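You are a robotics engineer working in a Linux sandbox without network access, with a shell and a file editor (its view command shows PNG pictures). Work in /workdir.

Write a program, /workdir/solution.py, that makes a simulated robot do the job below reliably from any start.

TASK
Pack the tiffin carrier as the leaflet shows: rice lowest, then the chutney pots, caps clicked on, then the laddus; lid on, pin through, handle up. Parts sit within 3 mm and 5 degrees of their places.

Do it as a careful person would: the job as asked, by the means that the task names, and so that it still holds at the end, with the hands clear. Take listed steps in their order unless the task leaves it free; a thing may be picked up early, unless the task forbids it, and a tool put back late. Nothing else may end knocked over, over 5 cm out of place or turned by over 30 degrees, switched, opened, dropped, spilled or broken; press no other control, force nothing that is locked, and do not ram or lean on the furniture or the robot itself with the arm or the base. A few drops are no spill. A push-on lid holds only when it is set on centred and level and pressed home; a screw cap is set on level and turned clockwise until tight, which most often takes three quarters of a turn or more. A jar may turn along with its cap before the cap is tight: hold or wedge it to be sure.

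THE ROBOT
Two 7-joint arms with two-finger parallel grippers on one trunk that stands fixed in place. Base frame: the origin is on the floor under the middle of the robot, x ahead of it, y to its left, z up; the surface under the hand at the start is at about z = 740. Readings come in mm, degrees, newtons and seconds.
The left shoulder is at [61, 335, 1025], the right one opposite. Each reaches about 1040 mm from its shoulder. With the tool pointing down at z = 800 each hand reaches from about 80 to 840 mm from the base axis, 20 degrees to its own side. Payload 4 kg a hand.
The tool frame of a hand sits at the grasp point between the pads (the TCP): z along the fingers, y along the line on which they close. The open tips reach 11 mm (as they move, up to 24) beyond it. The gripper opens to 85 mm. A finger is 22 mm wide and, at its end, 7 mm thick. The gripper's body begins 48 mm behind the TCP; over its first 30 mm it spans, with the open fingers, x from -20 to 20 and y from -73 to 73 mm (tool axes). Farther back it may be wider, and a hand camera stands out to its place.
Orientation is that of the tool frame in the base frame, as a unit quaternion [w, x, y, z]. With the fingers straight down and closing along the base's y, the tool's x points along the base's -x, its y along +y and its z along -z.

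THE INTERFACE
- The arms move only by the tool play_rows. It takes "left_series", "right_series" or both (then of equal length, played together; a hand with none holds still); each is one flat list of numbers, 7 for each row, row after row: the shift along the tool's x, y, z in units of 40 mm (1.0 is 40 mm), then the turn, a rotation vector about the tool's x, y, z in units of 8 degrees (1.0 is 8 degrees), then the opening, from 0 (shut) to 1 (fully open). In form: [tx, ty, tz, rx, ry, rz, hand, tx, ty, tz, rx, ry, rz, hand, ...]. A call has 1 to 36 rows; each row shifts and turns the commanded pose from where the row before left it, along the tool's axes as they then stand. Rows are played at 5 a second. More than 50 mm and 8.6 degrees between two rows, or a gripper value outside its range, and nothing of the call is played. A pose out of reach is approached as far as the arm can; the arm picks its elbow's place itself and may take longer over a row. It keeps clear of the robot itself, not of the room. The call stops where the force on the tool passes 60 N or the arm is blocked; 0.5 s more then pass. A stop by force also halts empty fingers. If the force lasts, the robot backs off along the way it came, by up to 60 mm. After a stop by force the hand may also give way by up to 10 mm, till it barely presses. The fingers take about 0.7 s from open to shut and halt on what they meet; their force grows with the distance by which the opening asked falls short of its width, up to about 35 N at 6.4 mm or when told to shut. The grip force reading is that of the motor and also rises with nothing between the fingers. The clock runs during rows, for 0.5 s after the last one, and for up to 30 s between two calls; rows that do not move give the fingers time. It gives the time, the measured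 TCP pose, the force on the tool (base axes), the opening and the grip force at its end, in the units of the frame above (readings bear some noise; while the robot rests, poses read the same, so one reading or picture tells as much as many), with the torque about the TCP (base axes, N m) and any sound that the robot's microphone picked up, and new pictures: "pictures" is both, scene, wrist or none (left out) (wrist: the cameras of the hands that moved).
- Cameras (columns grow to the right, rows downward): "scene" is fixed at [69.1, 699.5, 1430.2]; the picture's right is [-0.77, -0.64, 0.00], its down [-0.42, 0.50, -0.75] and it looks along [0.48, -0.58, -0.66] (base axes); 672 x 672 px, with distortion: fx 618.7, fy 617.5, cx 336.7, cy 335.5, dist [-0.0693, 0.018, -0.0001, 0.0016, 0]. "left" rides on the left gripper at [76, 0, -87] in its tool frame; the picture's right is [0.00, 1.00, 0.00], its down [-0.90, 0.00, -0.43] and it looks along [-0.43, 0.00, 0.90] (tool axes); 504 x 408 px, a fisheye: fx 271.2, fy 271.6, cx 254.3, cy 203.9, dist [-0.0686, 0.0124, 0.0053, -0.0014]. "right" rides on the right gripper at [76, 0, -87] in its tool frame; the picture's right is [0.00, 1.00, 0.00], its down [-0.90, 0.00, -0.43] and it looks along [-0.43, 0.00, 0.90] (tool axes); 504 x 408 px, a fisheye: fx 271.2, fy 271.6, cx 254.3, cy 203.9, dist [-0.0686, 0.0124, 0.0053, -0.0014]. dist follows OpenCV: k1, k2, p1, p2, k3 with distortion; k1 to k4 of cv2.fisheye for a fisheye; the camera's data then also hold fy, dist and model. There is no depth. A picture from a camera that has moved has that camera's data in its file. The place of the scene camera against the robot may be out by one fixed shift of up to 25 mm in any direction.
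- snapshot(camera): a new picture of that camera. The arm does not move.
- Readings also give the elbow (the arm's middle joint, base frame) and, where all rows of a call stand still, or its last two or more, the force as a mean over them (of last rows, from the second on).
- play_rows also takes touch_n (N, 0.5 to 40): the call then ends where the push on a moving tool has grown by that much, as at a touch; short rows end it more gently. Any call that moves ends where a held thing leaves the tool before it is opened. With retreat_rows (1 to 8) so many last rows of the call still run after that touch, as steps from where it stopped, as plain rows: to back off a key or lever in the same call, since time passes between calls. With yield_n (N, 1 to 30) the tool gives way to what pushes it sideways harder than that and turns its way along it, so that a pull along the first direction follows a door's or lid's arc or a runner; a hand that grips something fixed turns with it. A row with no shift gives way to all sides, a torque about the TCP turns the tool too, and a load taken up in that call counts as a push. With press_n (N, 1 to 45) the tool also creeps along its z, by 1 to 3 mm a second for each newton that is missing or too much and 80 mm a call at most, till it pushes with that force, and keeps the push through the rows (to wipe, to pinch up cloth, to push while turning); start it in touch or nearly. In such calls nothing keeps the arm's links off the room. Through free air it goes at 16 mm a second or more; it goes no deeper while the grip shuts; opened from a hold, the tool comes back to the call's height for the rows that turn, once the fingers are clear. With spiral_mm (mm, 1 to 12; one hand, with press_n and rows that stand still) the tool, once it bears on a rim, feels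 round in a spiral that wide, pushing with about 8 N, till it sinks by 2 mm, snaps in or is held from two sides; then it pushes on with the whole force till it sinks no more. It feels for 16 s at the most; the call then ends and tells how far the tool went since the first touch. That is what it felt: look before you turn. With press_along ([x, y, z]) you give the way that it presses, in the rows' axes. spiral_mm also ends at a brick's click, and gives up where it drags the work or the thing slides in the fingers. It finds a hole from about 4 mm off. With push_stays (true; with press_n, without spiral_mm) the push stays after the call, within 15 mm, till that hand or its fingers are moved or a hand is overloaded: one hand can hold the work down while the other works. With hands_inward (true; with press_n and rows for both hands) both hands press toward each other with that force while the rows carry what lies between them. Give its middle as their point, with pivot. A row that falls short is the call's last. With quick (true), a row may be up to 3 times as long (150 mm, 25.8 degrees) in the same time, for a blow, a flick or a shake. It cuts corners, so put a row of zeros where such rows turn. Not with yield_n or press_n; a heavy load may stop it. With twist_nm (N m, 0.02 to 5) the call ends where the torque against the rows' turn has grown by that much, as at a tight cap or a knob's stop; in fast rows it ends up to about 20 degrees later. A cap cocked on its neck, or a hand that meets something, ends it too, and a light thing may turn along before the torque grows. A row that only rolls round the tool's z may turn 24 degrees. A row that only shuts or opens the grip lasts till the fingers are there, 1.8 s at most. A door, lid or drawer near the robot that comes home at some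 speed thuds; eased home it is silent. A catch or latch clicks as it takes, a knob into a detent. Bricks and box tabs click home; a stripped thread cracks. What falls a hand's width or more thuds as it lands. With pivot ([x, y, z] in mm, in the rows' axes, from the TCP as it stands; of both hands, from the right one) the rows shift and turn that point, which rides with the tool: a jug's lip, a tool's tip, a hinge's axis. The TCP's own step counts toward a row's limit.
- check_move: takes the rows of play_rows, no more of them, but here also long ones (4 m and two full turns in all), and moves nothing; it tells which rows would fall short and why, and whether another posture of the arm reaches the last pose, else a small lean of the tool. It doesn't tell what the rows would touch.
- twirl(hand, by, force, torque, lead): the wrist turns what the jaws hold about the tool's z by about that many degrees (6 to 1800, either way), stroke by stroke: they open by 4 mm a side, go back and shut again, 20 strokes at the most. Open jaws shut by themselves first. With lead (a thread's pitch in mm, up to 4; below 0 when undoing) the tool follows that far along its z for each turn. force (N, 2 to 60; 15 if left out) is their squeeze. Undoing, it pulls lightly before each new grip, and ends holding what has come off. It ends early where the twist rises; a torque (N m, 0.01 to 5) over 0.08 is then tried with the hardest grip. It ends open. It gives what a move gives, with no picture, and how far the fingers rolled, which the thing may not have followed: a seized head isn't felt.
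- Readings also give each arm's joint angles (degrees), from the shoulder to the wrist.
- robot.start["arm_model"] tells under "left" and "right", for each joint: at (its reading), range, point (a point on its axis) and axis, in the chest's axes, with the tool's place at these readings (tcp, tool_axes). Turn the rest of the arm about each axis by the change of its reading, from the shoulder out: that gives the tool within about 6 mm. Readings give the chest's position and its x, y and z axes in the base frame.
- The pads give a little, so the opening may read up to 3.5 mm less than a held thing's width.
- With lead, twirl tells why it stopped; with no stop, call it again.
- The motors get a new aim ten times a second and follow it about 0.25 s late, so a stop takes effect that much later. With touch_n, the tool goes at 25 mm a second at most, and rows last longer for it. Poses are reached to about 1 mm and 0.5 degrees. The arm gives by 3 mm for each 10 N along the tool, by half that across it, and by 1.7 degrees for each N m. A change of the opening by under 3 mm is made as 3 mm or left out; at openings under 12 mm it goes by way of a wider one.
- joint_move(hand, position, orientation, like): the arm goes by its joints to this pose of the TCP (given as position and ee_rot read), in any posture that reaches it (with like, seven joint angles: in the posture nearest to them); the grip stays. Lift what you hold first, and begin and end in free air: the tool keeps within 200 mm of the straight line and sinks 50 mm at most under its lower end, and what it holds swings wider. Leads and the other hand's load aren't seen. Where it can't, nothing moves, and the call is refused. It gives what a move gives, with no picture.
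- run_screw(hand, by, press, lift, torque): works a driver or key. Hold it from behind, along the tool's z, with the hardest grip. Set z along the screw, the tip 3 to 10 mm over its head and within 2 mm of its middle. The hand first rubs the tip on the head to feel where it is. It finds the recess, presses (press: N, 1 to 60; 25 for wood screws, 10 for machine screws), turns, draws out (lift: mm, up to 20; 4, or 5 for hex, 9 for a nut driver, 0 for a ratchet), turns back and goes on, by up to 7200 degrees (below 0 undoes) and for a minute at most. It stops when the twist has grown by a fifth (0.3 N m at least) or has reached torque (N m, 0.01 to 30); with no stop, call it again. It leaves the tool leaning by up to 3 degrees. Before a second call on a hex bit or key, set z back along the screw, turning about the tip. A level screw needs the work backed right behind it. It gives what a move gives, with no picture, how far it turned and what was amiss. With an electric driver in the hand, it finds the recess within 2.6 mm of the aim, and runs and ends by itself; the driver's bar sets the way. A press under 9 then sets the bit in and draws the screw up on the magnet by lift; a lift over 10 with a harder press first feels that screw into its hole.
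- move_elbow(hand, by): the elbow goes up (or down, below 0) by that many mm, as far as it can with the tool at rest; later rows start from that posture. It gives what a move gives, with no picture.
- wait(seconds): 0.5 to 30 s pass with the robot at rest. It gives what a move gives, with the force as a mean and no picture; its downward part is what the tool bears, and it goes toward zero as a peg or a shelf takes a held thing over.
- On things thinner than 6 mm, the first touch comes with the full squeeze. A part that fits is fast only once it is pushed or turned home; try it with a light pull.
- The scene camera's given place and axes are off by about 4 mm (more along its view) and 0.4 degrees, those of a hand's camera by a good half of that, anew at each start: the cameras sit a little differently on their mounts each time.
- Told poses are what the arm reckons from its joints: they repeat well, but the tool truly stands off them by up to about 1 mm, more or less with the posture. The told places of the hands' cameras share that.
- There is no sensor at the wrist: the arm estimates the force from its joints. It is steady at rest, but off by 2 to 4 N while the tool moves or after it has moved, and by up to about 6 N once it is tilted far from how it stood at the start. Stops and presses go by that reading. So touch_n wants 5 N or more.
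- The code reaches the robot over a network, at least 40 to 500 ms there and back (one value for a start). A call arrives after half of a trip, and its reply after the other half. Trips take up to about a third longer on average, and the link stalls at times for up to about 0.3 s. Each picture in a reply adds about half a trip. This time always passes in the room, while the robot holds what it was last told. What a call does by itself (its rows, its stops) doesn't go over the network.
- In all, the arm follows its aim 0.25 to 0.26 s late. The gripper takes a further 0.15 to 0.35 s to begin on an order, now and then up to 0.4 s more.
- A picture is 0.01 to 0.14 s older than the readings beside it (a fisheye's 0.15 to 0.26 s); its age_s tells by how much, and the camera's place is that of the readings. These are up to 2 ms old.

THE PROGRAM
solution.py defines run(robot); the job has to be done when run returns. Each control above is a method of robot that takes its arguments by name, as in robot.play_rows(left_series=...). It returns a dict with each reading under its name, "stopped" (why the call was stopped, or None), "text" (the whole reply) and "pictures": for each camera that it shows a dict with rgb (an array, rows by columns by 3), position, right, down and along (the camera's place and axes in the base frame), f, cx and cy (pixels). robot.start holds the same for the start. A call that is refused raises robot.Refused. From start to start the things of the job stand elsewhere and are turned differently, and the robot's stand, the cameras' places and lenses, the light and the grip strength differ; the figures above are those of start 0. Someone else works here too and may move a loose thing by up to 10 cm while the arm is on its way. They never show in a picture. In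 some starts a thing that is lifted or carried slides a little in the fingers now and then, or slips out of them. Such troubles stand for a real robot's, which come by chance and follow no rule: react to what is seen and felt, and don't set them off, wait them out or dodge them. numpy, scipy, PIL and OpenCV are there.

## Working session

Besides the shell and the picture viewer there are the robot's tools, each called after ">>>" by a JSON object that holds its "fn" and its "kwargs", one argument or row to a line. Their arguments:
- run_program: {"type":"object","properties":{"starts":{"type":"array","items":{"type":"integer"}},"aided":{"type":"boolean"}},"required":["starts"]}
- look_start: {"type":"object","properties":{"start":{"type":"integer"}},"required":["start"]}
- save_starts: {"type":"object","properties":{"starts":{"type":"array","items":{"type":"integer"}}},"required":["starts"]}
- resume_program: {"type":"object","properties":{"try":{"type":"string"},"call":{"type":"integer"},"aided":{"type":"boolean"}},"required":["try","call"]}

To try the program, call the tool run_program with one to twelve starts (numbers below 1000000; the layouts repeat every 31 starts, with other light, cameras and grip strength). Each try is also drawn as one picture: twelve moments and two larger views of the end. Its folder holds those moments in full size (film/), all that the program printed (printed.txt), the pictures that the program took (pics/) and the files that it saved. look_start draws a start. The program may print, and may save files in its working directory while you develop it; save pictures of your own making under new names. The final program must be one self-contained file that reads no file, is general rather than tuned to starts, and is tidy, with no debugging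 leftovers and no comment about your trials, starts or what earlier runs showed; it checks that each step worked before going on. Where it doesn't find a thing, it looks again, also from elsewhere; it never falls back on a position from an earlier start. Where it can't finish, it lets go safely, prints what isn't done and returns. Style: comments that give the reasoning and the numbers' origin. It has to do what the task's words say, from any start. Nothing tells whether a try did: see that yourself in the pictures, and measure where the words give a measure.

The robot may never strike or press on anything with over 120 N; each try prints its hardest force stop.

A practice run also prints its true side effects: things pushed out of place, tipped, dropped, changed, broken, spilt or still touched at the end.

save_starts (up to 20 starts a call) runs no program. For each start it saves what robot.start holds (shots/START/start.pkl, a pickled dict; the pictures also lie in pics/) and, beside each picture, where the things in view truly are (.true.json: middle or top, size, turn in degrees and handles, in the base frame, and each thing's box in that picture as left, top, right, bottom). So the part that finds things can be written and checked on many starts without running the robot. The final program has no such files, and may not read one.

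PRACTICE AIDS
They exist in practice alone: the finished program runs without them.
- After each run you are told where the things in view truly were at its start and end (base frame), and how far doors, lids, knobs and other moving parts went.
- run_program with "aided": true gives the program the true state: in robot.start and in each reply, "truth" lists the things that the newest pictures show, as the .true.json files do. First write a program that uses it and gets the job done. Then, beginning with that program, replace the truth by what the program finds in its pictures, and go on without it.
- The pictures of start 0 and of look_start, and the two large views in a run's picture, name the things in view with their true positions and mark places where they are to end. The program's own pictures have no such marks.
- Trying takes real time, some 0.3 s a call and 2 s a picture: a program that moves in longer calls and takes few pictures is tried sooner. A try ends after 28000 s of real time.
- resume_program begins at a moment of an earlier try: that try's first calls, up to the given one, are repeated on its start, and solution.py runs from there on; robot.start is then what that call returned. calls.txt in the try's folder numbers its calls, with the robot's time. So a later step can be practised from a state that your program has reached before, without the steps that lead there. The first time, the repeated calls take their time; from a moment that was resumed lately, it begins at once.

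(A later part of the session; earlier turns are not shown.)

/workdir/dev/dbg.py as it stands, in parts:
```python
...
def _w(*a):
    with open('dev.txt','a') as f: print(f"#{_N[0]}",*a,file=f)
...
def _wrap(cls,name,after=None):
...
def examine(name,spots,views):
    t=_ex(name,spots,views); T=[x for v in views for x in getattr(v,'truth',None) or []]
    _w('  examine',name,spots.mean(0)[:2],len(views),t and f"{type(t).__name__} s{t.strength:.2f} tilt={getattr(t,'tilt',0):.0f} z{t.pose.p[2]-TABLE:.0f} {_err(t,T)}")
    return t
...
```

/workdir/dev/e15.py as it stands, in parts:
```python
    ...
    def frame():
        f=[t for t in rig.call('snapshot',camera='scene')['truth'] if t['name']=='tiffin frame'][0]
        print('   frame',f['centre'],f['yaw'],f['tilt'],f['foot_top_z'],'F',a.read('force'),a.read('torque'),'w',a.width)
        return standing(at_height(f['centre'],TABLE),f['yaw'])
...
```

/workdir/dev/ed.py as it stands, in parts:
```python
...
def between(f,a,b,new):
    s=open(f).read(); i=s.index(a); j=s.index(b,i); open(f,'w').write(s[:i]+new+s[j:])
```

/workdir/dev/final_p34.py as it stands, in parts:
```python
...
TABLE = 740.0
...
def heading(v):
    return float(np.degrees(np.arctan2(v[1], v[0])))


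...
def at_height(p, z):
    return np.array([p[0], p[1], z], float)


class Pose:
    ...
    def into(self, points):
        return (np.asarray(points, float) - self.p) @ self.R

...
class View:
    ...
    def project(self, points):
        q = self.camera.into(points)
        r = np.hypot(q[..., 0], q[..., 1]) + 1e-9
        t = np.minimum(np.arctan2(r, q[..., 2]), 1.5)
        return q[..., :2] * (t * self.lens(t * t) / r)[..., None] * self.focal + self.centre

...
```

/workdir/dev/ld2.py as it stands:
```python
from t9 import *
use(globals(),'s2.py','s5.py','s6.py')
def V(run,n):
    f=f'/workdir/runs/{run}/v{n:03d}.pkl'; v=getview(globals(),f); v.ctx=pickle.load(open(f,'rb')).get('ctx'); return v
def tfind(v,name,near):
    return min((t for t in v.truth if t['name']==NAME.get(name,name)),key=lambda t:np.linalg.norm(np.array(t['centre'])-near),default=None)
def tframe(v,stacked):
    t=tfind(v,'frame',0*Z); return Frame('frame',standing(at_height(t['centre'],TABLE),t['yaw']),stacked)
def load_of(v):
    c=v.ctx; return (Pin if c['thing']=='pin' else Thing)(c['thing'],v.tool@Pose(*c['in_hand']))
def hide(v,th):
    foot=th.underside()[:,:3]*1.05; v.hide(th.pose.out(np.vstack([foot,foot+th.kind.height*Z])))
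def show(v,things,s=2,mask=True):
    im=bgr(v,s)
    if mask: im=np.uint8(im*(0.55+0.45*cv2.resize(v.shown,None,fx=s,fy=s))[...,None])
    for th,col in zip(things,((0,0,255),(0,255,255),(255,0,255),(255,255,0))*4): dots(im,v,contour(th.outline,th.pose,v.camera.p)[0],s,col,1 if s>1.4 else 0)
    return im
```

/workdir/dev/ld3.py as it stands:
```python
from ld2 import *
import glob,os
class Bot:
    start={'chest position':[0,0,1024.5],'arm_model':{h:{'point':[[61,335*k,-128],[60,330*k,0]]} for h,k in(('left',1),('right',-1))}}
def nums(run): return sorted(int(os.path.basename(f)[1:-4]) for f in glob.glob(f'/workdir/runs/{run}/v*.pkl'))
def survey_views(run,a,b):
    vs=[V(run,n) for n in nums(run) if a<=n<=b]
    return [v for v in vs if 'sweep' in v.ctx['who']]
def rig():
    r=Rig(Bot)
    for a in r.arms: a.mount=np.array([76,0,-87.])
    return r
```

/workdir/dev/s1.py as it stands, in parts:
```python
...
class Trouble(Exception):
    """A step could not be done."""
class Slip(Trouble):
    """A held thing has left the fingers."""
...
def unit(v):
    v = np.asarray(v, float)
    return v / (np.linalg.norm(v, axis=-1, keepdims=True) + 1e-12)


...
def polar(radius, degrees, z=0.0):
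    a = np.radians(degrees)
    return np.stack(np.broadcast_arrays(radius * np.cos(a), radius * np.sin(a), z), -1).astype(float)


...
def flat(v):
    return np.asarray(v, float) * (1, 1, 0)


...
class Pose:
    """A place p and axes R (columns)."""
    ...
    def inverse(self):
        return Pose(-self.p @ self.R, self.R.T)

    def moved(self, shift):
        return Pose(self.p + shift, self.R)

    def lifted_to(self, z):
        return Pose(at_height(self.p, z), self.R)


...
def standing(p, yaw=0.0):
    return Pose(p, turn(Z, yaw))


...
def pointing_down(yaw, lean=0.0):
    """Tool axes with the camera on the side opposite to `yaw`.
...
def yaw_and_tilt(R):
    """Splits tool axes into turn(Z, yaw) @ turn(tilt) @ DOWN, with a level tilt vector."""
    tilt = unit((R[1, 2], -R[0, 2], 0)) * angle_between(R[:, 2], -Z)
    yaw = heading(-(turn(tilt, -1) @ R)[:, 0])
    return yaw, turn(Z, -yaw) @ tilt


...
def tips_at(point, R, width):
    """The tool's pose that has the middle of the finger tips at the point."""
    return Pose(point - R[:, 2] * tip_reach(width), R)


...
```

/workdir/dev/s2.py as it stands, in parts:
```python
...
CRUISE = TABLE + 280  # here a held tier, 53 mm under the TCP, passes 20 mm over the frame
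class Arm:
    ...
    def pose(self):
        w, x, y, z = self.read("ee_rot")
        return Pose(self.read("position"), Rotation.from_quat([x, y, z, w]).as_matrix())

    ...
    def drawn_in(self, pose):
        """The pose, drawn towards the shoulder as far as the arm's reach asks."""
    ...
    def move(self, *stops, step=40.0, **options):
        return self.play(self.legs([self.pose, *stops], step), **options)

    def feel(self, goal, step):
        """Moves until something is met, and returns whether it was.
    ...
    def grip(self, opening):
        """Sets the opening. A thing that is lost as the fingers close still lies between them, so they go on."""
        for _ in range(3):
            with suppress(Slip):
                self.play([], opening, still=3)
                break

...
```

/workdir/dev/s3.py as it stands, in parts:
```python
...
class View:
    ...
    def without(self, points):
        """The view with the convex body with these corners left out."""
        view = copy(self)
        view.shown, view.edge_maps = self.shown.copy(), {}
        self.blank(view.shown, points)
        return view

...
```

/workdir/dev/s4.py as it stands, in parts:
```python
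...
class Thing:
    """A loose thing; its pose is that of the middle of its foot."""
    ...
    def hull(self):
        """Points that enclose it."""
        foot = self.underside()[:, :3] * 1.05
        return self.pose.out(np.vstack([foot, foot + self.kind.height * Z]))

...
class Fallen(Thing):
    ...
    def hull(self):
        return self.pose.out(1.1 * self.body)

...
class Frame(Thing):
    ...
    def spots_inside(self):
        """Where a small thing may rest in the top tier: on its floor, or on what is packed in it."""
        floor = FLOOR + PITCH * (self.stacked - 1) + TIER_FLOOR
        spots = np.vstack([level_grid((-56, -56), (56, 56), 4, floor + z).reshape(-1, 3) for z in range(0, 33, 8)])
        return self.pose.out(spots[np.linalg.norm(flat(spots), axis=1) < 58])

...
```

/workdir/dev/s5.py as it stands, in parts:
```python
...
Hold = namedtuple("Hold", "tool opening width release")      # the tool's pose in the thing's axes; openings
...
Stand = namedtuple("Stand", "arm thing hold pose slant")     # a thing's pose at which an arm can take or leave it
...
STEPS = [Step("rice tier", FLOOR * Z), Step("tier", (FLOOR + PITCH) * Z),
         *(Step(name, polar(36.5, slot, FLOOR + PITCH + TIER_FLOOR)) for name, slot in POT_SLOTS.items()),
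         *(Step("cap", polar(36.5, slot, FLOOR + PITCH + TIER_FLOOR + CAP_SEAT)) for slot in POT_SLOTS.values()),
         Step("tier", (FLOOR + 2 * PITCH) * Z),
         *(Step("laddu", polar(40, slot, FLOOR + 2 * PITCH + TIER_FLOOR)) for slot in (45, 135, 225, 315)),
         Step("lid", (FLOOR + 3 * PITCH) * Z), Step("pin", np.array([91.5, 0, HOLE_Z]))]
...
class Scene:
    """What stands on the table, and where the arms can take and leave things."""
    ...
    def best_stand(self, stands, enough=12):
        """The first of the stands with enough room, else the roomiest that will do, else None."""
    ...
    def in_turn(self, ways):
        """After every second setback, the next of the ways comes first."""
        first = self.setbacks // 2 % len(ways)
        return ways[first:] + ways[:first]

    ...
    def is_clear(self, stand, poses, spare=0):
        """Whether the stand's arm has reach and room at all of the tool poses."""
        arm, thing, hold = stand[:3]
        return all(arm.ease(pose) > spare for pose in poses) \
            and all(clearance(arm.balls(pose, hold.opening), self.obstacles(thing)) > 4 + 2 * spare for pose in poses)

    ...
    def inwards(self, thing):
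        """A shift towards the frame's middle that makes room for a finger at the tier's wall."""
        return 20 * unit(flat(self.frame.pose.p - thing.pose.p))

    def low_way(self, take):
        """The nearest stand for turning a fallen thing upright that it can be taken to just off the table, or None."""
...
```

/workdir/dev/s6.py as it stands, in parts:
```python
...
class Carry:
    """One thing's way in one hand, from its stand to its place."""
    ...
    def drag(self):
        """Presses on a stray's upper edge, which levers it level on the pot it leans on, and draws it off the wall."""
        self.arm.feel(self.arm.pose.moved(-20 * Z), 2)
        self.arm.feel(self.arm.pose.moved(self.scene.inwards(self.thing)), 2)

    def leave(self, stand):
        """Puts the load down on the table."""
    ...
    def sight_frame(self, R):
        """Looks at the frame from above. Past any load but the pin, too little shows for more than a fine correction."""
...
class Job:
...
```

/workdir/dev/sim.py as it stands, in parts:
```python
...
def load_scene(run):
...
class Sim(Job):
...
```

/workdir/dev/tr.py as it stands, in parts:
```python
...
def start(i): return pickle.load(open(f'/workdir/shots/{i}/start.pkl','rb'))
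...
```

View /workdir/v/m.png

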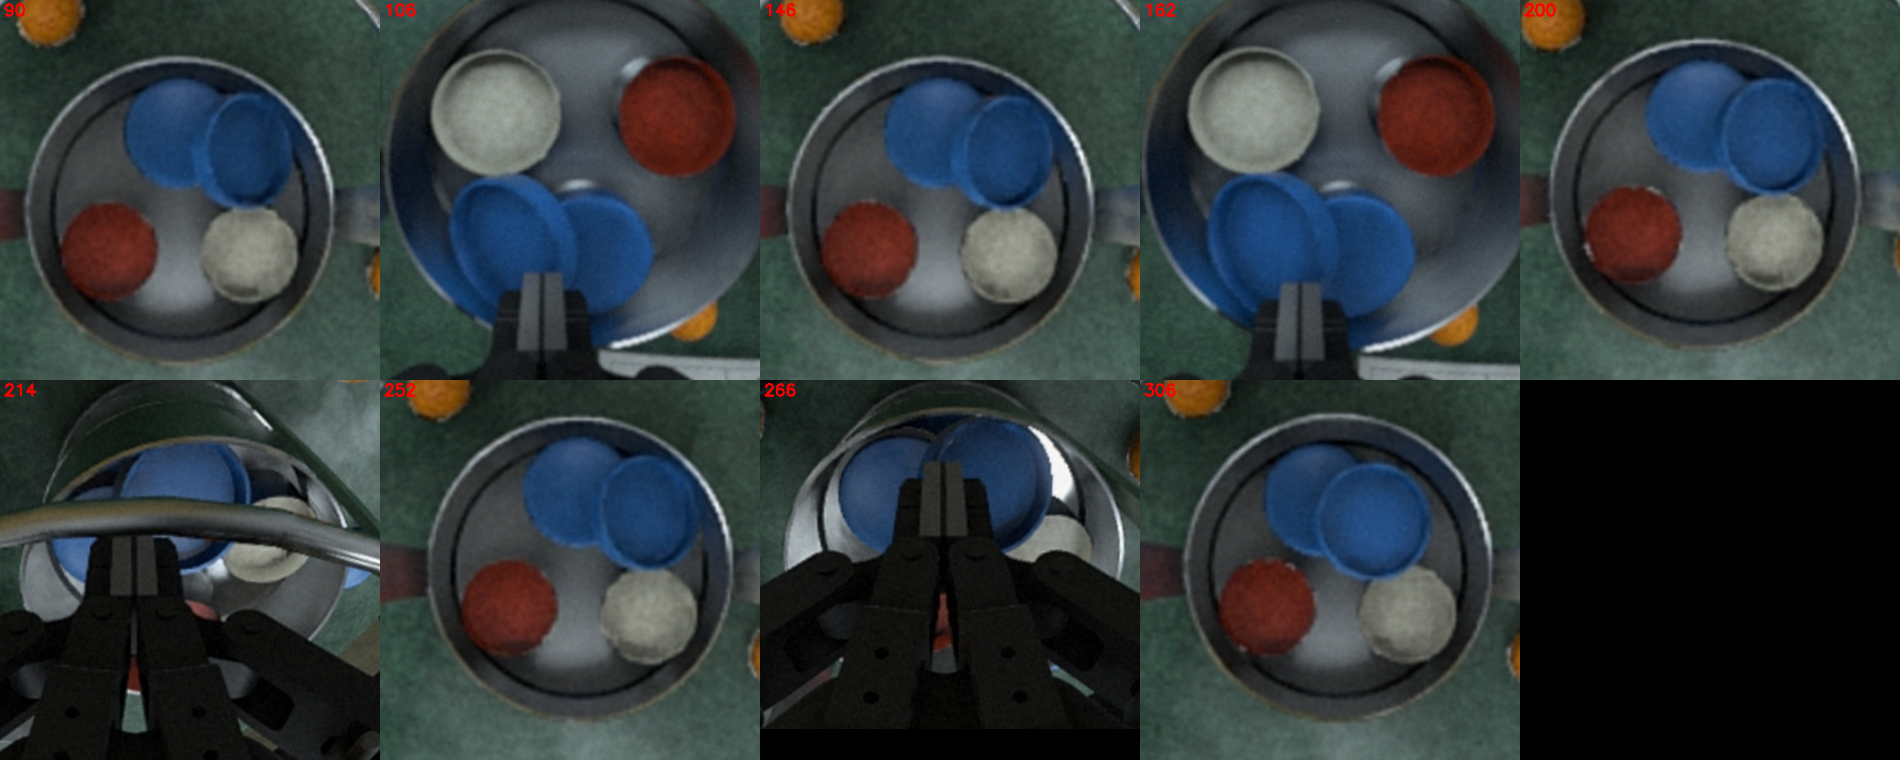

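```bash
cd /workdir/dev; cat > p41.py <<'EOF'
from ed import *
between('s5.py','    def dragging_stand(self, thing):','    def low_way(self, take):','''    def inwards(self, thing):
        """A shift towards the frame's middle that gets a stray off the tier's wall, or up onto the pots."""
        return 25 * unit(flat(self.frame.pose.p - thing.pose.p))

    def dragging_stand(self, thing):
        """A stand for the shut fingers on top of a stray in the tier, from which they can draw it inwards; or None."""
        top, shift = thing.pose.p + thing.middle * Z, self.inwards(thing)
        for lean, yaw, arm in product((0, -15, 15), range(0, 360, 15), self.in_turn(self.arms)):
            tool = tips_at(top + shift / 4, pointing_down(yaw, lean), 0)
            stand = Stand(arm, thing, Hold(thing.pose.inverse() @ tool, 0, 0, 0), thing.pose, False)
            if self.is_clear(stand, [tool.moved(s * shift - 20 * Z) for s in (0, 1)], -1) and self.best_stand([stand]):
                return stand

''')
between('s6.py','    def drag(self):','    def leave(self, stand):','''    def drag(self):
        """Draws a stray that leans in the tier inwards. The push is just above the force reading's error."""
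        arm = self.arm
        arm.feel(arm.pose.moved(-30 * Z), 2)
        arm.move(arm.pose.moved(self.scene.inwards(self.thing)), step=1.5, press_n=7)

''')
EOF
python3 p41.py; cat > e31.py <<'EOF'


# caps (and one pot) are let fall into the carrier from the crossing height
_S=dict(n=0,rng=None)
_pk=Carry.pack
def _pack(self,fitting,pot=None):
    if _S['rng'] is None: _S['rng']=np.random.default_rng(int(abs(self.arm.rig.robot.start['right_position'][0])*10))
    rng=_S['rng']
    if self.thing.shape!='cap' or time.time()-_T0>1800 or _S['n']>=2*(self.number-4)+(self.number==7)*9: return _pk(self,fitting,pot)
    _S['n']+=1
    place=fitting.place; self.sight_frame(place.R@self.in_hand.R.T)
    goal=self.scene.frame.pose@Pose(polar(rng.uniform(25,48),rng.choice([30,150,270])+rng.uniform(-35,35),place.p[2]),place.R)@self.in_hand.inverse()
    self.arm.move(self.arm.drawn_in(goal.lifted_to(CRUISE)),step=30,still=2)
    self.arm.grip(self.hold.release); _w('DROP',self.thing.name)
    raise Slip('dropped')
Carry.pack=_pack
_step=Job.step
def _st(self,n):
    if n>=8: self.finished=True; raise Trouble('enough')
    _step(self,n)
Job.step=_st
_sv=Job.survey
def _s(self):
    if time.time()-_T0>2500: self.finished=True; raise Trouble('time')
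    return _sv(self)
Job.survey=_s
_wrap(Carry,'drag')
EOF
bash mk2.sh s1.py s2.py s3.py s4.py s5.py s6.py dbg.py e31.py; python3 -c "import sys; sys.path.insert(0,'/workdir'); import solution"
cat > t56.py <<'EOF'
from sim import *
run='066_start421'
vs=[V(run,n) for n in (90,92,94,96)]
m,th,hands=load_scene('022_start0'); fr=tframe(vs[0],2)
j=Sim(Bot); sc=Scene(m,[fr],j.arms,0,[]); sc.fixtures=[]; sc.give=24
t=examine('cap',fr.spots_inside(),[v.without(Thing('cap',fr.pose@standing(STEPS[5].place)).hull()) for v in vs])
print(t.pose.p,t.tilt); t0=time.time(); st=sc.dragging_stand(t); print(st and (st.arm.name,(st.pose@st.hold.tool).p,yaw_and_tilt((st.pose@st.hold.tool).R)),time.time()-t0)
EOF
python3 t56.py
```

```text
[643.7 -71.7 841.8] 40.40417563955616
('right', array([639.3, -67.2, 887.5]), (105.00000000000001, array([-0., -0.,  0.]))) 0.033698081970214844
```

>>> {"fn": "run_program", "kwargs": {
  "starts": [27,28,11,25,14,19],
  "aided": true
}}

```text
start 27: the program ran to its end; ended at 2654 s after 945 calls; force stops 0; side effects: none; picture: runs/067_start27/film.png
truly, at the start (base frame, mm): tiffin frame middle [548.0, -117.0, 843.0], turned -172.0 degrees; rice tier middle [453.0, 57.0, 767.0], turned -90.0 degrees; tiffin tier middle [734.0, 77.0, 767.0], turned -107.0 degrees; tiffin tier middle [679.0, 287.0, 767.0], turned -115.0 degrees; chutney pot middle [419.0, -269.0, 755.0], turned 159.0 degrees; chutney pot middle [597.0, -279.0, 755.0], turned 145.0 degrees; chutney pot middle [471.0, -426.0, 755.0], turned -82.0 degrees; laddu middle [416.0, -104.0, 759.0], turned 34.0 degrees; laddu middle [415.0, -191.0, 759.0], turned -68.0 degrees; laddu middle [395.0, -461.0, 759.0], turned 64.0 degrees; laddu middle [710.0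, -496.0, 759.0], turned -168.0 degrees; tiffin lid middle [480.0, 283.0, 755.0], turned -97.0 degrees; locking pin middle [760.0, -141.0, 746.0], turned -84.0 degrees; blue pot cap middle [720.0, -210.0, 745.0], turned 111.0 degrees; blue pot cap middle [590.0, -581.0, 745.0], turned 158.0 degrees; blue pot cap middle [797.0, -376.0, 745.0], turned -97.0 degrees
truly, at the end (base frame, mm): tiffin frame middle [571.0, -115.0, 843.0], turned -93.0 degrees; rice tier middle [570.0, -116.0, 771.0], turned -88.0 degrees; tiffin tier middle [734.0, 77.0, 767.0], turned -107.0 degrees; tiffin tier middle [569.0, -114.0, 821.0], turned -113.0 degrees; chutney pot middle [606.0, -113.0, 814.0], turned -108.0 degrees; chutney pot middle [551.0, -144.0, 814.0], turned -140.0 degrees; laddu middle [416.0, -104.0, 759.0], turned 34.0 degrees; laddu middle [415.0, -191.0, 759.0], turned -68.0 degrees; laddu middle [395.0, -461.0, 759.0], turned 64.0 degrees; laddu middle [710.0, -496.0, 759.0], turned -168.0 degrees; tiffin lid middle [480.0, 283.0, 755.0], turned -97.0 degrees; locking pin middle [760.0, -141.0, 746.0], turned -84.0 degrees; blue pot cap middle [551.0, -144.0, 827.0], turned -12.0 degrees; blue pot cap middle [551.0, -82.0, 827.0], turned -66.0 degrees; blue pot cap middle [606.0, -113.0, 827.0], turned -55.0 degrees
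truly, parts that move: tiffin handle turns from -100 (shut) to 0 (open) degrees: -100 at the start, -100 to -100 on the way, -100 at the end
dropped
the cap can't be stood upright as it lies
the cap can't be stood upright as it lies
the cap can't be stood upright as it lies
the fingers missed the cap
the cap can't be stood upright as it lies
dropped
enough
ric0.0 tie2.2 gre1.8 red1.7 whi0.6 cap4.2 cap3.5 cap1.6 real 2460s

start 28: the program ran to its end; ended at 2919 s after 998 calls; force stops 0; side effects: none; picture: runs/067_start28/film.png
truly, at the start (base frame, mm): tiffin frame middle [549.0, -77.0, 843.0], turned 14.0 degrees; rice tier middle [441.0, 166.0, 767.0], turned 90.0 degrees; tiffin tier middle [641.0, 125.0, 767.0], turned -105.0 degrees; tiffin tier middle [629.0, 315.0, 767.0], turned -86.0 degrees; chutney pot middle [877.0, -174.0, 755.0], turned 79.0 degrees; chutney pot middle [473.0, -380.0, 755.0], turned -3.0 degrees; chutney pot middle [418.0, -171.0, 755.0], turned 101.0 degrees; laddu middle [772.0, -178.0, 759.0], turned -10.0 degrees; laddu middle [722.0, -25.0, 759.0], turned 138.0 degrees; laddu middle [455.0, -277.0, 759.0], turned -56.0 degrees; laddu middle [695.0, -471.0, 759.0], turned 45.0 degrees; tiffin lid middle [451.0, 351.0, 755.0], turned 79.0 degrees; locking pin middle [743.0, -381.0, 746.0], turned 176.0 degrees; blue pot cap middle [606.0, -212.0, 745.0], turned -180.0 degrees; blue pot cap middle [722.0, -97.0, 745.0], turned 174.0 degrees; blue pot cap middle [532.0, -508.0, 745.0], turned 4.0 degrees
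truly, at the end (base frame, mm): tiffin frame middle [540.0, -71.0, 843.0], turned -75.0 degrees; rice tier middle [540.0, -70.0, 771.0], turned 50.0 degrees; tiffin tier middle [541.0, -70.0, 821.0], turned -109.0 degrees; tiffin tier middle [629.0, 315.0, 767.0], turned -86.0 degrees; chutney pot middle [576.0, -61.0, 814.0], turned -62.0 degrees; chutney pot middle [521.0, -41.0, 814.0], turned 15.0 degrees; chutney pot middle [538.0, -105.0, 814.0], turned 88.0 degrees; laddu middle [772.0, -178.0, 759.0], turned -10.0 degrees; laddu middle [722.0, -25.0, 759.0], turned 138.0 degrees; laddu middle [455.0, -277.0, 759.0], turned -56.0 degrees; laddu middle [695.0, -471.0, 759.0], turned 45.0 degrees; tiffin lid middle [451.0, 351.0, 755.0], turned 79.0 degrees; locking pin middle [743.0, -381.0, 746.0], turned 176.0 degrees; blue pot cap middle [606.0, -212.0, 745.0], turned -180.0 degrees; blue pot cap middle [489.0, -82.0, 825.0], turned -69.0 degrees; blue pot cap middle [576.0, -61.0, 827.0], turned -145.0 degrees
dropped
dropped
dropped
something is in the way of the cap
something is in the way of the cap
something is in the way of the cap
the cap can't be stood upright as it lies
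something is in the way of the cap
something is in the way of the cap
the cap can't be stood upright as it lies
the cap can't be stood upright as it lies
the cap can't be stood upright as it lies
something is in the way of the cap
Not done: cap, cap, tier, laddu, laddu, laddu, laddu, lid, pin, handle
ric0.0 tie1.0 gre0.9 red8.0 whi7.6 cap0.9 real 2546s

start 11: the program ran to its end; ended at 2467 s after 915 calls; force stops 0; side effects: none; picture: runs/067_start11/film.png
truly, at the start (base frame, mm): tiffin frame middle [586.0, 74.0, 843.0], turned 121.0 degrees; rice tier middle [457.0, 286.0, 767.0], turned -91.0 degrees; tiffin tier middle [628.0, 297.0, 767.0], turned -91.0 degrees; tiffin tier middle [705.0, 488.0, 767.0], turned -72.0 degrees; chutney pot middle [533.0, -271.0, 755.0], turned 173.0 degrees; chutney pot middle [420.0, 28.0, 755.0], turned -75.0 degrees; chutney pot middle [478.0, -186.0, 755.0], turned 61.0 degrees; laddu middle [770.0, 178.0, 759.0], turned -27.0 degrees; laddu middle [652.0, -277.0, 759.0], turned 73.0 degrees; laddu middle [586.0, -108.0, 759.0], turned -43.0 degrees; laddu middle [572.0, -424.0, 759.0], turned -50.0 degrees; tiffin lid middle [505.0, 495.0, 755.0], turned -99.0 degrees; locking pin middle [735.0, -15.0, 746.0], turned -87.0 degrees; blue pot cap middle [489.0, -91.0, 745.0], turned -81.0 degrees; blue pot cap middle [447.0, -292.0, 745.0], turned 173.0 degrees; blue pot cap middle [488.0, -414.0, 745.0], turned 65.0 degrees
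truly, at the end (base frame, mm): tiffin frame middle [571.0, 65.0, 843.0], turned -68.0 degrees; rice tier middle [572.0, 65.0, 770.0], turned -147.0 degrees; tiffin tier middle [628.0, 297.0, 767.0], turned -91.0 degrees; tiffin tier middle [570.0, 65.0, 820.0], turned -75.0 degrees; laddu middle [770.0, 178.0, 759.0], turned -27.0 degrees; laddu middle [652.0, -277.0, 759.0], turned 73.0 degrees; laddu middle [586.0, -108.0, 759.0], turned -43.0 degrees; laddu middle [572.0, -424.0, 759.0], turned -50.0 degrees; tiffin lid middle [505.0, 495.0, 755.0], turned -99.0 degrees; locking pin middle [735.0, -15.0, 746.0], turned -87.0 degrees; blue pot cap middle [565.0, 28.0, 827.0], turned -85.0 degrees; blue pot cap middle [604.0, 79.0, 827.0], turned 49.0 degrees; blue pot cap middle [542.0, 88.0, 827.0], turned 111.0 degrees
the red pot is no longer where it was
dropped
the cap can't be stood upright as it lies
the cap can't be stood upright as it lies
the fingers missed the cap
enough
ric1.0 tie1.0 gre0.7 red1.7 whi1.4 cap0.9 cap0.6 cap1.3 real 2248s

start 25: the program ran to its end; ended at 1903 s after 681 calls; force stops 0; side effects: none; picture: runs/067_start25/film.png
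truly, at the start (base frame, mm): tiffin frame middle [493.0, -507.0, 843.0], turned 26.0 degrees; rice tier middle [539.0, -266.0, 767.0], turned -133.0 degrees; tiffin tier middle [664.0, -398.0, 767.0], turned -148.0 degrees; tiffin tier middle [837.0, -277.0, 767.0], turned -126.0 degrees; chutney pot middle [612.0, -609.0, 755.0], turned -1.0 degrees; chutney pot middle [148.0, -733.0, 755.0], turned 80.0 degrees; chutney pot middle [341.0, -428.0, 755.0], turned -167.0 degrees; laddu middle [295.0, -651.0, 759.0], turned 150.0 degrees; laddu middle [203.0, -678.0, 759.0], turned -140.0 degrees; laddu middle [561.0, -769.0, 759.0], turned -28.0 degrees; laddu middle [219.0, -793.0, 759.0], turned -172.0 degrees; tiffin lid middle [683.0, -145.0, 755.0], turned -142.0 degrees; locking pin middle [366.0, -698.0, 762.0], turned -128.0 degrees; blue pot cap middle [430.0, -365.0, 745.0], turned -77.0 degrees; blue pot cap middle [95.0, -666.0, 745.0], turned 169.0 degrees; blue pot cap middle [232.0, -553.0, 745.0], turned 119.0 degrees
truly, at the end (base frame, mm): tiffin frame middle [497.0, -505.0, 843.0], turned 96.0 degrees; rice tier middle [498.0, -504.0, 771.0], turned -134.0 degrees; tiffin tier middle [664.0, -398.0, 767.0], turned -148.0 degrees; tiffin tier middle [500.0, -504.0, 821.0], turned 75.0 degrees; chutney pot middle [464.0, -507.0, 814.0], turned 2.0 degrees; chutney pot middle [508.0, -536.0, 814.0], turned 24.0 degrees; chutney pot middle [515.0, -471.0, 814.0], turned 5.0 degrees; laddu middle [295.0, -651.0, 759.0], turned 150.0 degrees; laddu middle [203.0, -678.0, 759.0], turned -140.0 degrees; laddu middle [561.0, -769.0, 759.0], turned -28.0 degrees; laddu middle [219.0, -793.0, 759.0], turned -172.0 degrees; tiffin lid middle [683.0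, -145.0, 755.0], turned -142.0 degrees; locking pin middle [6.0, -790.0, 746.0], turned -30.0 degrees; blue pot cap middle [430.0, -365.0, 745.0], turned -77.0 degrees; blue pot cap middle [554.0, -497.0, 825.0], turned -41.0 degrees; blue pot cap middle [232.0, -553.0, 745.0], turned 119.0 degrees
dropped
something is in the way of the cap
something is in the way of the cap
the cap can't be stood upright as it lies
the cap can't be stood upright as it lies
the cap can't be stood upright as it lies
the cap can't be stood upright as it lies
the cap can't be stood upright as it lies
the cap can't be stood upright as it lies
the cap can't be stood upright as it lies
something is in the way of the cap
Not done: cap, cap, cap, tier, laddu, laddu, laddu, laddu, lid, pin, handle
ric1.4 tie1.0 gre2.4 red10.6 whi2.3 real 1743s

start 14: the program ran to its end; ended at 2965 s after 1025 calls; force stops 0; side effects: none; picture: runs/067_start14/film.png
truly, at the start (base frame, mm): tiffin frame middle [605.0, 113.0, 843.0], turned -95.0 degrees; rice tier middle [537.0, 300.0, 767.0], turned -96.0 degrees; tiffin tier middle [717.0, 287.0, 767.0], turned -87.0 degrees; tiffin tier middle [714.0, 478.0, 767.0], turned -97.0 degrees; chutney pot middle [742.0, 30.0, 755.0], turned 118.0 degrees; chutney pot middle [782.0, -285.0, 755.0], turned -126.0 degrees; chutney pot middle [589.0, -252.0, 755.0], turned 51.0 degrees; laddu middle [536.0, -8.0, 759.0], turned 88.0 degrees; laddu middle [889.0, -102.0, 759.0], turned 13.0 degrees; laddu middle [586.0, -81.0, 759.0], turned -51.0 degrees; laddu middle [701.0, -280.0, 759.0], turned 161.0 degrees; tiffin lid middle [500.0, 562.0, 755.0], turned 50.0 degrees; locking pin middle [507.0, -190.0, 746.0], turned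 -92.0 degrees; blue pot cap middle [458.0, -68.0, 745.0], turned -60.0 degrees; blue pot cap middle [595.0, -350.0, 745.0], turned 28.0 degrees; blue pot cap middle [458.0, -249.0, 745.0], turned -158.0 degrees
truly, at the end (base frame, mm): tiffin frame middle [525.0, 111.0, 843.0], turned -70.0 degrees; rice tier middle [525.0, 110.0, 771.0], turned -94.0 degrees; tiffin tier middle [717.0, 287.0, 767.0], turned -87.0 degrees; tiffin tier middle [525.0, 112.0, 821.0], turned -95.0 degrees; chutney pot middle [560.0, 122.0, 814.0], turned 96.0 degrees; chutney pot middle [562.0, -41.0, 763.0], turned -160.0 degrees; chutney pot middle [631.0, 531.0, 755.0], turned -134.0 degrees; laddu middle [889.0, -102.0, 759.0], turned 13.0 degrees; laddu middle [586.0, -81.0, 759.0], turned -51.0 degrees; laddu middle [701.0, -280.0, 759.0], turned 161.0 degrees; tiffin lid middle [500.0, 562.0, 755.0], turned 50.0 degrees; locking pin middle [507.0, -190.0, 746.0], turned -92.0 degrees; blue pot cap middle [458.0, -68.0, 745.0], turned -60.0 degrees; blue pot cap middle [560.0, 122.0, 827.0], turned -42.0 degrees; blue pot cap middle [552.0, 346.0, 745.0], turned -57.0 degrees
the right arm was stopped in row 7 (right hand): the held thing left the tool
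dropped
the left arm was stopped in row 10 (left hand): the held thing left the tool
dropped
dropped
the cap can't be stood upright as it lies
the cap can't be stood upright as it lies
something is in the way of the white pot
the left arm can't reach its goal
the left arm can't reach its goal
the left arm can't reach its goal
the left arm can't reach its goal
the left arm can't reach its goal
time
ric1.0 tie1.4 gre0.6 red6.8 whi10.1 cap0.6 real 2687s

start 19: the program ran to its end; ended at 2754 s after 1049 calls; force stops 0; side effects: none; picture: runs/067_start19/film.png
truly, at the start (base frame, mm): tiffin frame middle [536.0, 0.0, 843.0], turned 0.0 degrees; rice tier middle [475.0, 174.0, 767.0], turned -80.0 degrees; tiffin tier middle [682.0, 184.0, 767.0], turned -85.0 degrees; tiffin tier middle [649.0, 376.0, 767.0], turned -100.0 degrees; chutney pot middle [436.0, -124.0, 755.0], turned 177.0 degrees; chutney pot middle [612.0, -402.0, 755.0], turned 158.0 degrees; chutney pot middle [438.0, -389.0, 755.0], turned 132.0 degrees; laddu middle [489.0, -477.0, 759.0], turned 91.0 degrees; laddu middle [720.0, -69.0, 759.0], turned -122.0 degrees; laddu middle [600.0, -140.0, 759.0], turned 160.0 degrees; laddu middle [852.0, -141.0, 759.0], turned -75.0 degrees; tiffin lid middle [463.0, 365.0, 755.0], turned -86.0 degrees; locking pin middle [540.0, -266.0, 746.0], turned 20.0 degrees; blue pot cap middle [678.0, 6.0, 745.0], turned -172.0 degrees; blue pot cap middle [467.0, -247.0, 745.0], turned -76.0 degrees; blue pot cap middle [528.0, -362.0, 745.0], turned -110.0 degrees
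truly, at the end (base frame, mm): tiffin frame middle [524.0, -11.0, 843.0], turned -71.0 degrees; rice tier middle [524.0, -11.0, 771.0], turned -104.0 degrees; tiffin tier middle [524.0, -11.0, 821.0], turned -69.0 degrees; tiffin tier middle [649.0, 376.0, 767.0], turned -100.0 degrees; chutney pot middle [557.0, 1.0, 814.0], turned 178.0 degrees; chutney pot middle [506.0, 16.0, 814.0], turned -178.0 degrees; chutney pot middle [522.0, -46.0, 814.0], turned 126.0 degrees; laddu middle [489.0, -477.0, 759.0], turned 91.0 degrees; laddu middle [720.0, -69.0, 759.0], turned -122.0 degrees; laddu middle [600.0, -140.0, 759.0], turned 160.0 degrees; laddu middle [852.0, -141.0, 759.0], turned -75.0 degrees; tiffin lid middle [463.0, 365.0, 755.0], turned -86.0 degrees; locking pin middle [540.0, -266.0, 746.0], turned 20.0 degrees; blue pot cap middle [678.0, 6.0, 745.0], turned -172.0 degrees; blue pot cap middle [472.0, -23.0, 825.0], turned 112.0 degrees; blue pot cap middle [528.0, -362.0, 745.0], turned -110.0 degrees
the left arm was stopped in row 20 (left hand): the held thing left the tool
the left arm was stopped in row 21 (left hand): the held thing left the tool
dropped
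dropped
something is in the way of the cap
something is in the way of the cap
something is in the way of the cap
the cap can't be stood upright as it lies
something is in the way of the cap
the cap can't be stood upright as it lies
the cap can't be stood upright as it lies
the cap can't be stood upright as it lies
the cap can't be stood upright as it lies
the cap can't be stood upright as it lies
Not done: cap, cap, cap, tier, laddu, laddu, laddu, laddu, lid, pin, handle
ric0.0 tie0.0 gre1.5 red10.0 whi5.0 real 2514s
```

```bash
cd /workdir/runs; for s in 27 28 11 25 14 19; do echo "== $s"; grep -E "DROP|examine|TROUBLE|^#[0-9]+ (take|drag|TURN)|  close" 067_start$s/dev.txt | awk '/DROP/{f=1} f' | sed "s/TROUBLE \[.*\] h/TROUBLE h/; s/real=.*//; s/\(take cap [0-9]*\)\.[0-9]*/\1/" | cut -c1-110 | head -32; done
```

```text
== 27
#220 DROP cap
#220 TROUBLE h280 at[ 580.1 -148.6] dropped
#261   examine cap [ 570.2 -115. ] 4 Fallen s0.58 tilt=105 z85 e[-0.9 -0.3  0.1] tilt102
#261 take cap 104 right [ 594.1 -163.3] lean15  t=712 
#269 drag cap t=754
#273 TROUBLE h277 at[ 580.  -129.7] the cap can't be stood upright as it lies
#315   examine cap [ 569.6 -114.8] 4 Fallen s0.61 tilt=76 z83 e[-0.4 -0.3 -1.5] tilt102
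#315 take cap 76 right [ 598.6 -161.3] lean15  t=866 
#323 drag cap t=914
#327 TROUBLE h276 at[ 582.6 -130.4] the cap can't be stood upright as it lies
#367   examine cap [ 569.8 -114.9] 4 Fallen s0.59 tilt=77 z83 e[-1.1 -0.3 -2.8] tilt101
#369 take cap 76 left [ 593.9 -164.3] lean15  t=1063 
#377 drag cap t=1083
#381 TROUBLE h276 at[ 581.2 -130.9] the cap can't be stood upright as it lies
#421   examine cap [ 570.  -115.6] 4 Fallen s0.56 tilt=115 z83 e[-1.2  0.5 -2.2] tilt67
#423 take cap 114 left [ 591.8 -147.5] lean23  t=1214 
#433 TROUBLE h113 at[ 589.3 -145.4] the left arm was stopped in row 3 (left hand): the held thing left the too
#434 TROUBLE h113 at[ 589.3 -145.5] the fingers missed the cap
#478   examine cap [ 569.5 -115.1] 4 Fallen s0.58 tilt=102 z84 e[-0.9 -0.7 -1.1] tilt99
#478 take cap 101 right [ 598.1 -163.7] lean15  t=1340 
#486 drag cap t=1388
#490 TROUBLE h277 at[ 581.9 -131.3] the cap can't be stood upright as it lies
#530   examine cap [ 570.3 -114.9] 4 Fallen s0.45 tilt=111 z85 e[-1.2  0.4  0.4] tilt71
#530 take cap 111 right [ 591.8 -151.6] lean21  t=1498 
#542   close w49.1 f19.0 off[3.8 0.  9.6]
#562   examine cap [ 567. -331.] 3 Thing s0.70 tilt=0 z0 e[-0.3  0.   0.5]
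#597 take cap  right [ 796.4 -375.4] lean25  t=1697 
#607   close w52.7 f36.2 off[-0.8  0.  -0.9]
#613 DROP cap
#613 TROUBLE h280 at[ 519.8 -111.2] dropped
#654   examine cap [ 569.8 -115. ] 4 Fallen s0.55 tilt=163 z102 e[-0.9  0.1 -0.4] tilt148
#654 take cap 163 right [553.1 -74.9] lean10  t=1830 
== 28
#225 DROP cap
#225 TROUBLE h280 at[558.7 -84.2] dropped
#266   examine cap [540.2 -70.2] 4 Fallen s0.68 tilt=178 z95 e[ 0.1 -0.   0.7]
#266 take cap 177 right [559.1 -78. ] lean21  t=744 
#277   close w52.4 f37.5 off[ 0.   0.  -0.4]
#298   examine cap [ 567. -310.] 3 Thing s0.69 tilt=0 z0 e[0.3 0.3 0.5]
#308 take cap  right [ 566.3 -309.7] lean15  t=882 
#318   close w53.1 f37.9 off[-0.1  0.   0.2]
#323 DROP cap
#323 TROUBLE h280 at[509.6 -82.9] dropped
#366   examine cap [539.6 -70.2] 4 Fallen s0.52 tilt=172 z96 e[-0.2 -0.7  2.3]
#368 take cap 172 left [511.8 -81.7] lean31  t=1056 
#378   close w52.9 f38.0 off[0.1 0.  0.3]
#397   examine cap [525. 152.] 3 Thing s0.68 tilt=0 z0 e[-0.3  0.3  0.5]
#411 take cap  left [524.7 151.3] lean6  t=1189 
#422   close w53.1 f38.0 off[-0.8  0.  -0.5]
#456 take cap  right [722.  -96.9] lean15  t=1318 
#466   close w52.0 f37.9 off[-0.2  0.  -0.1]
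#472 DROP cap
#472 TROUBLE h280 at[509.2 -92.2] dropped
#513   examine cap [540.5 -70.1] 4 Fallen s0.53 tilt=74 z85 e[-0.9 -1.  -0.3] tilt102
#515 take cap 74 left [489.1 -85. ] lean11  t=1484 
#523 TROUBLE h127 at[493.1 -83.2] something is in the way of the cap
#564   examine cap [539.8 -70.6] 4 Fallen s0.57 tilt=75 z88 e[-1.1 -0.5  2.7] tilt104
#564 take cap 74 right [488.9 -84.5] lean5  t=1607 
#571 TROUBLE h126 at[491.6 -83.1] something is in the way of the cap
#614   examine cap [540.3 -70.8] 4 Fallen s0.56 tilt=74 z88 e[-0.9 -0.1  3. ] tilt105
#616 take cap 74 left [489.1 -85.1] lean2  t=1779 
#623 TROUBLE h125 at[496.3 -86.1] something is in the way of the cap
#664   examine cap [539.8 -70.3] 4 Fallen s0.56 tilt=74 z87 e[-1.2 -0.5  1.8] tilt105
#666 take cap 73 left [488.8 -84.5] lean0  t=1936 
#675 drag cap t=1959
== 11
#313 DROP cap
#313 TROUBLE h280 at[580.1  90.4] dropped
#356   examine cap [570.   64.3] 4 Fallen s0.50 tilt=105 z81 e[-0.7 -0.1 -3.9] tilt104
#358 take cap 105 right [594.3  33.9] lean15  t=957 
#366 drag cap t=976
#370 TROUBLE h275 at[571.9  59.8] the cap can't be stood upright as it lies
#410   examine cap [569.8  64.3] 4 Fallen s0.61 tilt=111 z82 e[-0.2 -0.7 -3.1] tilt111
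#412 take cap 111 right [586.8  44.3] lean0  t=1117 
#420 drag cap t=1136
#424 TROUBLE h276 at[567.5  68.1] the cap can't be stood upright as it lies
#464   examine cap [570.1  64.3] 4 Fallen s0.60 tilt=62 z84 e[-0.5 -0.1 -0.5] tilt118
#464 take cap 62 left [578.5  53.9] lean16  t=1241 
#475 TROUBLE h106 at[579.   52.2] the left arm was stopped in row 3 (left hand): the held thing left the tool
#476 TROUBLE h107 at[579.3  52.2] the fingers missed the cap
#520   examine cap [570.1  64.4] 4 Fallen s0.54 tilt=44 z81 e[-0.  -0.5  0.4] tilt136
#520 take cap 43 left [582.   42.5] lean10  t=1379 
#530   close w53.4 f43.6 off[0.1 0.  0.3]
#550   examine cap [504. 635.] 3 Fallen s0.56 tilt=180 z6 e[ 0.4 -1.   0.5] tilt180
#550 TURN cap 180 left [498.4 631. ] lean5  t=1478 
#578   examine cap [498.4 631. ] 3 Thing s0.70 tilt=0 z0 e[0.4 0.7 0.5]
#586   examine red pot [570.2  64.5] 4 Fallen s0.39 tilt=2 z76 e[ 0.3 -1.1  2.2]
#586 take red pot 2.141685334185243 left [544.3  28.9] lean27  t=1585 
#597   close w45.6 f16.5 off[ 0.3  0.  -0.3]
#615   examine red pot [504. 362.] 3 None
#615   examine green pot [504. 362.] 3 None
#615   examine white pot [504. 362.] 3 Thing s0.40 tilt=0 z0 e[-0.1 -0.5  0. ]
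#623   examine red pot [570.2  64.5] 4 Fallen s0.30 tilt=94 z80 e[ 1.1 -1.3 -0.7] tilt87
#625 take red pot 93.98466684094572 right [537.1  84.7] lean16  t=1717 
#636   close w45.6 f16.8 off[-0.7  0.  -0. ]
#655   examine red pot [ 546. -205.] 3 Fallen s0.29 tilt=90 z22 e[-0.6 -0.6 -0.5] tilt88
#655 TURN red pot 90 right [ 544.4 -204.6] lean5  t=1800 
#679   examine red pot [ 544.4 -204.6] 3 Thing s0.63 tilt=0 z0 e[-0.   0.6  0. ]
== 25
#263 DROP cap
#263 TROUBLE h279 at[ 525.2 -501.1] dropped
#294   examine cap [ 497.1 -504.8] 4 Fallen s0.49 tilt=72 z84 e[ 0.7  1.9 -0.7] tilt105
#294 take cap 72 right [ 551.7 -506.1] lean1  t=774 
#301 TROUBLE h126 at[ 547.1 -506.8] something is in the way of the cap
#332   examine cap [ 497.1 -504.7] 4 Fallen s0.51 tilt=73 z84 e[ 0.7  0.8 -0.9] tilt104
#332 take cap 72 right [ 551.7 -506.2] lean4  t=872 
#339 TROUBLE h124 at[ 545.6 -504.1] something is in the way of the cap
#370   examine cap [ 496.7 -504.7] 4 Fallen s0.52 tilt=73 z83 e[-0.   0.8 -1.6] tilt104
#370 take cap 72 right [ 552.  -506.2] lean0  t=977 
#379 drag cap t=1013
#383 TROUBLE h276 at[ 521.5 -505.6] the cap can't be stood upright as it lies
#413   examine cap [ 497.  -504.7] 4 Fallen s0.56 tilt=72 z84 e[ 0.1  1.  -1.1] tilt105
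#413 take cap 72 right [ 552.1 -506. ] lean0  t=1102 
#422 drag cap t=1140
#426 TROUBLE h277 at[ 522. -505.] the cap can't be stood upright as it lies
#456   examine cap [ 496.8 -504.7] 4 Fallen s0.57 tilt=72 z84 e[ 0.4  0.4 -0.9] tilt104
#456 take cap 72 right [ 552.4 -506.6] lean0  t=1228 
#465 drag cap t=1266
#469 TROUBLE h276 at[ 521.7 -506. ] the cap can't be stood upright as it lies
#499   examine cap [ 496.8 -504.4] 4 Fallen s0.54 tilt=73 z83 e[ 0.6  1.4 -1.6] tilt104
#499 take cap 72 right [ 552.6 -505.6] lean0  t=1355 
#508 drag cap t=1394
#512 TROUBLE h276 at[ 522.6 -504.7] the cap can't be stood upright as it lies
#542   examine cap [ 496.9 -504.8] 4 Fallen s0.56 tilt=73 z83 e[-0.2  0.5 -1.8] tilt103
#542 take cap 73 right [ 552.8 -506.5] lean0  t=1483 
#551 drag cap t=1522
#555 TROUBLE h276 at[ 522.4 -505.8] the cap can't be stood upright as it lies
#585   examine cap [ 496.4 -504.8] 4 Fallen s0.56 tilt=74 z85 e[-0.5  0.5  0. ] tilt102
#585 take cap 73 right [ 552.5 -505.5] lean0  t=1610 
#594 drag cap t=1649
#598 TROUBLE h276 at[ 522.3 -505.5] the cap can't be stood upright as it lies
== 14
#292 DROP cap
#292 TROUBLE h280 at[478.5  98. ] dropped
#335   examine cap [524.5 110.7] 4 Fallen s0.54 tilt=173 z97 e[-1.  -0.   3.1]
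#335 take cap 173 left [500.  90.] lean15  t=927 
#346   close w52.4 f35.0 off[0.5 0.  0.1]
#350 TROUBLE h236 at[565.4 341.9] the left arm was stopped in row 10 (left hand): the held thing left the tool
#390   examine cap [585.  341.6] 3 Fallen s0.59 tilt=180 z6 e[ 0.1 -0.7  0.5] tilt180
#398 takeLOW cap 180 left [585.1 341.3] lean0  t=1114 
#410   close w52.8 f34.6 off[-0.2  0.   0.2]
#426   examine cap [546. 383.] 3 Fallen s0.59 tilt=180 z6 e[-0.5  0.   0.5] tilt180
#426 TURN cap 180 left [546.5 383. ] lean5  t=1197 
#452   examine cap [546.5 383. ] 3 Thing s0.69 tilt=0 z0 e[-0.5  0.3  0.5]
#462 take cap  left [ 457.7 -249.4] lean6  t=1303 
#473   close w52.4 f34.7 off[-0.4  0.  -0.5]
#478 DROP cap
#478 TROUBLE h280 at[567.  101.9] dropped
#519   examine cap [524.2 110.6] 4 Fallen s0.56 tilt=173 z95 e[-0.1  1.   0.7]
#521 take cap 172 right [553.9  95. ] lean19  t=1474 
#532   close w53.2 f35.4 off[-0.   0.   0.1]
#550   examine cap [ 567. -352.] 3 Thing s0.66 tilt=0 z0 e[-0.8 -0.1  0.5]
#562 take cap  left [534.5 362.7] lean6  t=1588 
#573   close w52.4 f35.2 off[-0.5  0.  -0.1]
#618 take cap  right [ 566.2 -352.1] lean15  t=1750 
#628   close w53.2 f35.4 off[-0.   0.  -0.2]
#633 DROP cap
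#633 TROUBLE h280 at[502.4 113. ] dropped
#676   examine cap [524.3 110.6] 4 Fallen s0.37 tilt=52 z109 e[-1.8 -0.1 26.2] tilt50
#678 take cap 52 right [513.2 148.9] lean0  t=1927 
#686 drag cap t=1946
#689 TROUBLE h275 at[522.1 119.4] the cap can't be stood upright as it lies
#729   examine cap [524.3 110.7] 4 Fallen s0.50 tilt=33 z78 e[-3.1 -1.  -2.8] tilt45
#731 take cap 32 right [518.9 141. ] lean0  t=2103 
== 19
#418 DROP cap
#418 TROUBLE h280 at[510.2  30. ] dropped
#459   examine cap [524.8 -10.6] 4 Fallen s0.49 tilt=163 z106 e[1.  0.5 1.3] tilt24
#459 take cap 162 right [515.   32.5] lean20  t=1183 
#470   close w52.8 f27.4 off[0.  0.  0.4]
#490   examine cap [ 525. -562.] 3 Thing s0.70 tilt=0 z0 e[0.2 0.1 0.5]
#500 take cap  right [ 525.2 -559.9] lean15  t=1302 
#511   close w53.2 f27.9 off[0.1 0.  0.2]
#516 DROP cap
#516 TROUBLE h280 at[482.2 -11.1] dropped
#557   examine cap [524.7 -10.9] 4 Fallen s0.52 tilt=72 z87 e[-0.3  0.1  1.8] tilt109
#557 take cap 71 right [472.7 -22.9] lean1  t=1426 
#564 TROUBLE h126 at[478.4 -20.9] something is in the way of the cap
#607   examine cap [524.8 -10.9] 4 Fallen s0.52 tilt=72 z88 e[-0.4  0.3  2.8] tilt109
#607 take cap 71 right [472.6 -22.7] lean3  t=1547 
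#614 TROUBLE h127 at[477.7 -22.5] something is in the way of the cap
#655   examine cap [525.  -10.8] 4 Fallen s0.53 tilt=72 z89 e[-0.1  0.1  3.8] tilt109
#657 take cap 71 left [472.9 -22.9] lean4  t=1702 
#665 TROUBLE h125 at[478.8 -20.8] something is in the way of the cap
#706   examine cap [524.3 -10.8] 4 Fallen s0.52 tilt=72 z88 e[-0.3 -0.1  2.9] tilt109
#708 take cap 71 left [472.7 -23.1] lean0  t=1845 
#717 drag cap t=1863
#721 TROUBLE h275 at[503.3 -16.9] the cap can't be stood upright as it lies
#763   examine cap [524.8 -10.7] 4 Fallen s0.58 tilt=72 z87 e[-0.3 -0.2  1.8] tilt108
#763 take cap 71 right [472.7 -23.2] lean7  t=1958 
#771 TROUBLE h126 at[477.2 -23.3] something is in the way of the cap
#812   examine cap [524.9 -10.4] 4 Fallen s0.57 tilt=72 z88 e[-0.4 -0.2  3.2] tilt108
#812 take cap 72 right [472.6 -23.2] lean0  t=2083 
#821 drag cap t=2133
#825 TROUBLE h275 at[502.7 -15.6] the cap can't be stood upright as it lies
#865   examine cap [524.8 -11.2] 4 Fallen s0.59 tilt=73 z87 e[-0.5 -0.2  2.5] tilt107
#867 take cap 72 left [472.5 -23.2] lean0  t=2264 
```

```bash
cd /workdir/dev; python3 - <<'EOF'
from ld3 import *
ims=[]
for s,a in ((27,261),(28,513),(11,356),(25,294),(19,557),(14,676)):
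    run=f'067_start{s}'; N=[k for k in nums(run) if k<=a][-4:]
    for n in (N[0],N[2],N[3]):
        v=V(run,n); F=tfind(v,'frame',0*Z); im=bgr(v,3); c=np.int32(v.project(at_height(F['centre'],825))*3)
        im=cv2.resize(im[c[1]-210:c[1]+210,c[0]-210:c[0]+210],(310,310)); cv2.putText(im,f'{s}:{n}',(5,20),0,.7,(0,0,255),2); ims.append(im)
    P=standing(at_height(F['centre'],TABLE),F['yaw'])
    for t in v.truth:
        q=P.into(t['centre'])
        if np.hypot(*q[:2])<70 and ('cap' in t['name'] or 'pot' in t['name']): print(s,t['name'],f'r{np.hypot(*q[:2]):.1f} a{heading(q):.0f} z{q[2]-59:.0f}',t.get('tilt'))
cv2.imwrite('/workdir/v/m.png',np.vstack([np.hstack(ims[i:i+6]) for i in (0,6,12)]))
EOF
```

```text
27 chutney pot r37.0 a93 z15 0
27 chutney pot r36.7 a-151 z15 0
27 chutney pot r36.1 a-31 z15 0
27 blue pot cap r54.1 a31 z26 102
28 chutney pot r36.1 a89 z15 0
28 chutney pot r36.8 a-150 z15 0
28 chutney pot r37.1 a-29 z15 0
28 blue pot cap r51.9 a-89 z26 102
28 blue pot cap r36.1 a89 z28 0
11 chutney pot r36.4 a89 z15 0
11 chutney pot r37.0 a-150 z15 0
11 chutney pot r37.3 a-30 z15 0
11 blue pot cap r39.8 a17 z26 104
25 chutney pot r35.1 a89 z15 0
25 chutney pot r37.2 a-150 z15 0
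25 chutney pot r38.0 a-33 z15 0
25 blue pot cap r54.1 a-99 z26 105
19 chutney pot r35.1 a91 z15 0
19 chutney pot r36.8 a-152 z15 0
19 chutney pot r35.5 a-29 z15 0
19 blue pot cap r52.4 a-96 z26 109
14 chutney pot r37.0 a89 z15 0
14 chutney pot r36.2 a-149 z15 0
14 chutney pot r36.7 a-31 z15 0
14 blue pot cap r37.0 a89 z28 0
14 blue pot cap r40.3 a174 z24 50
```

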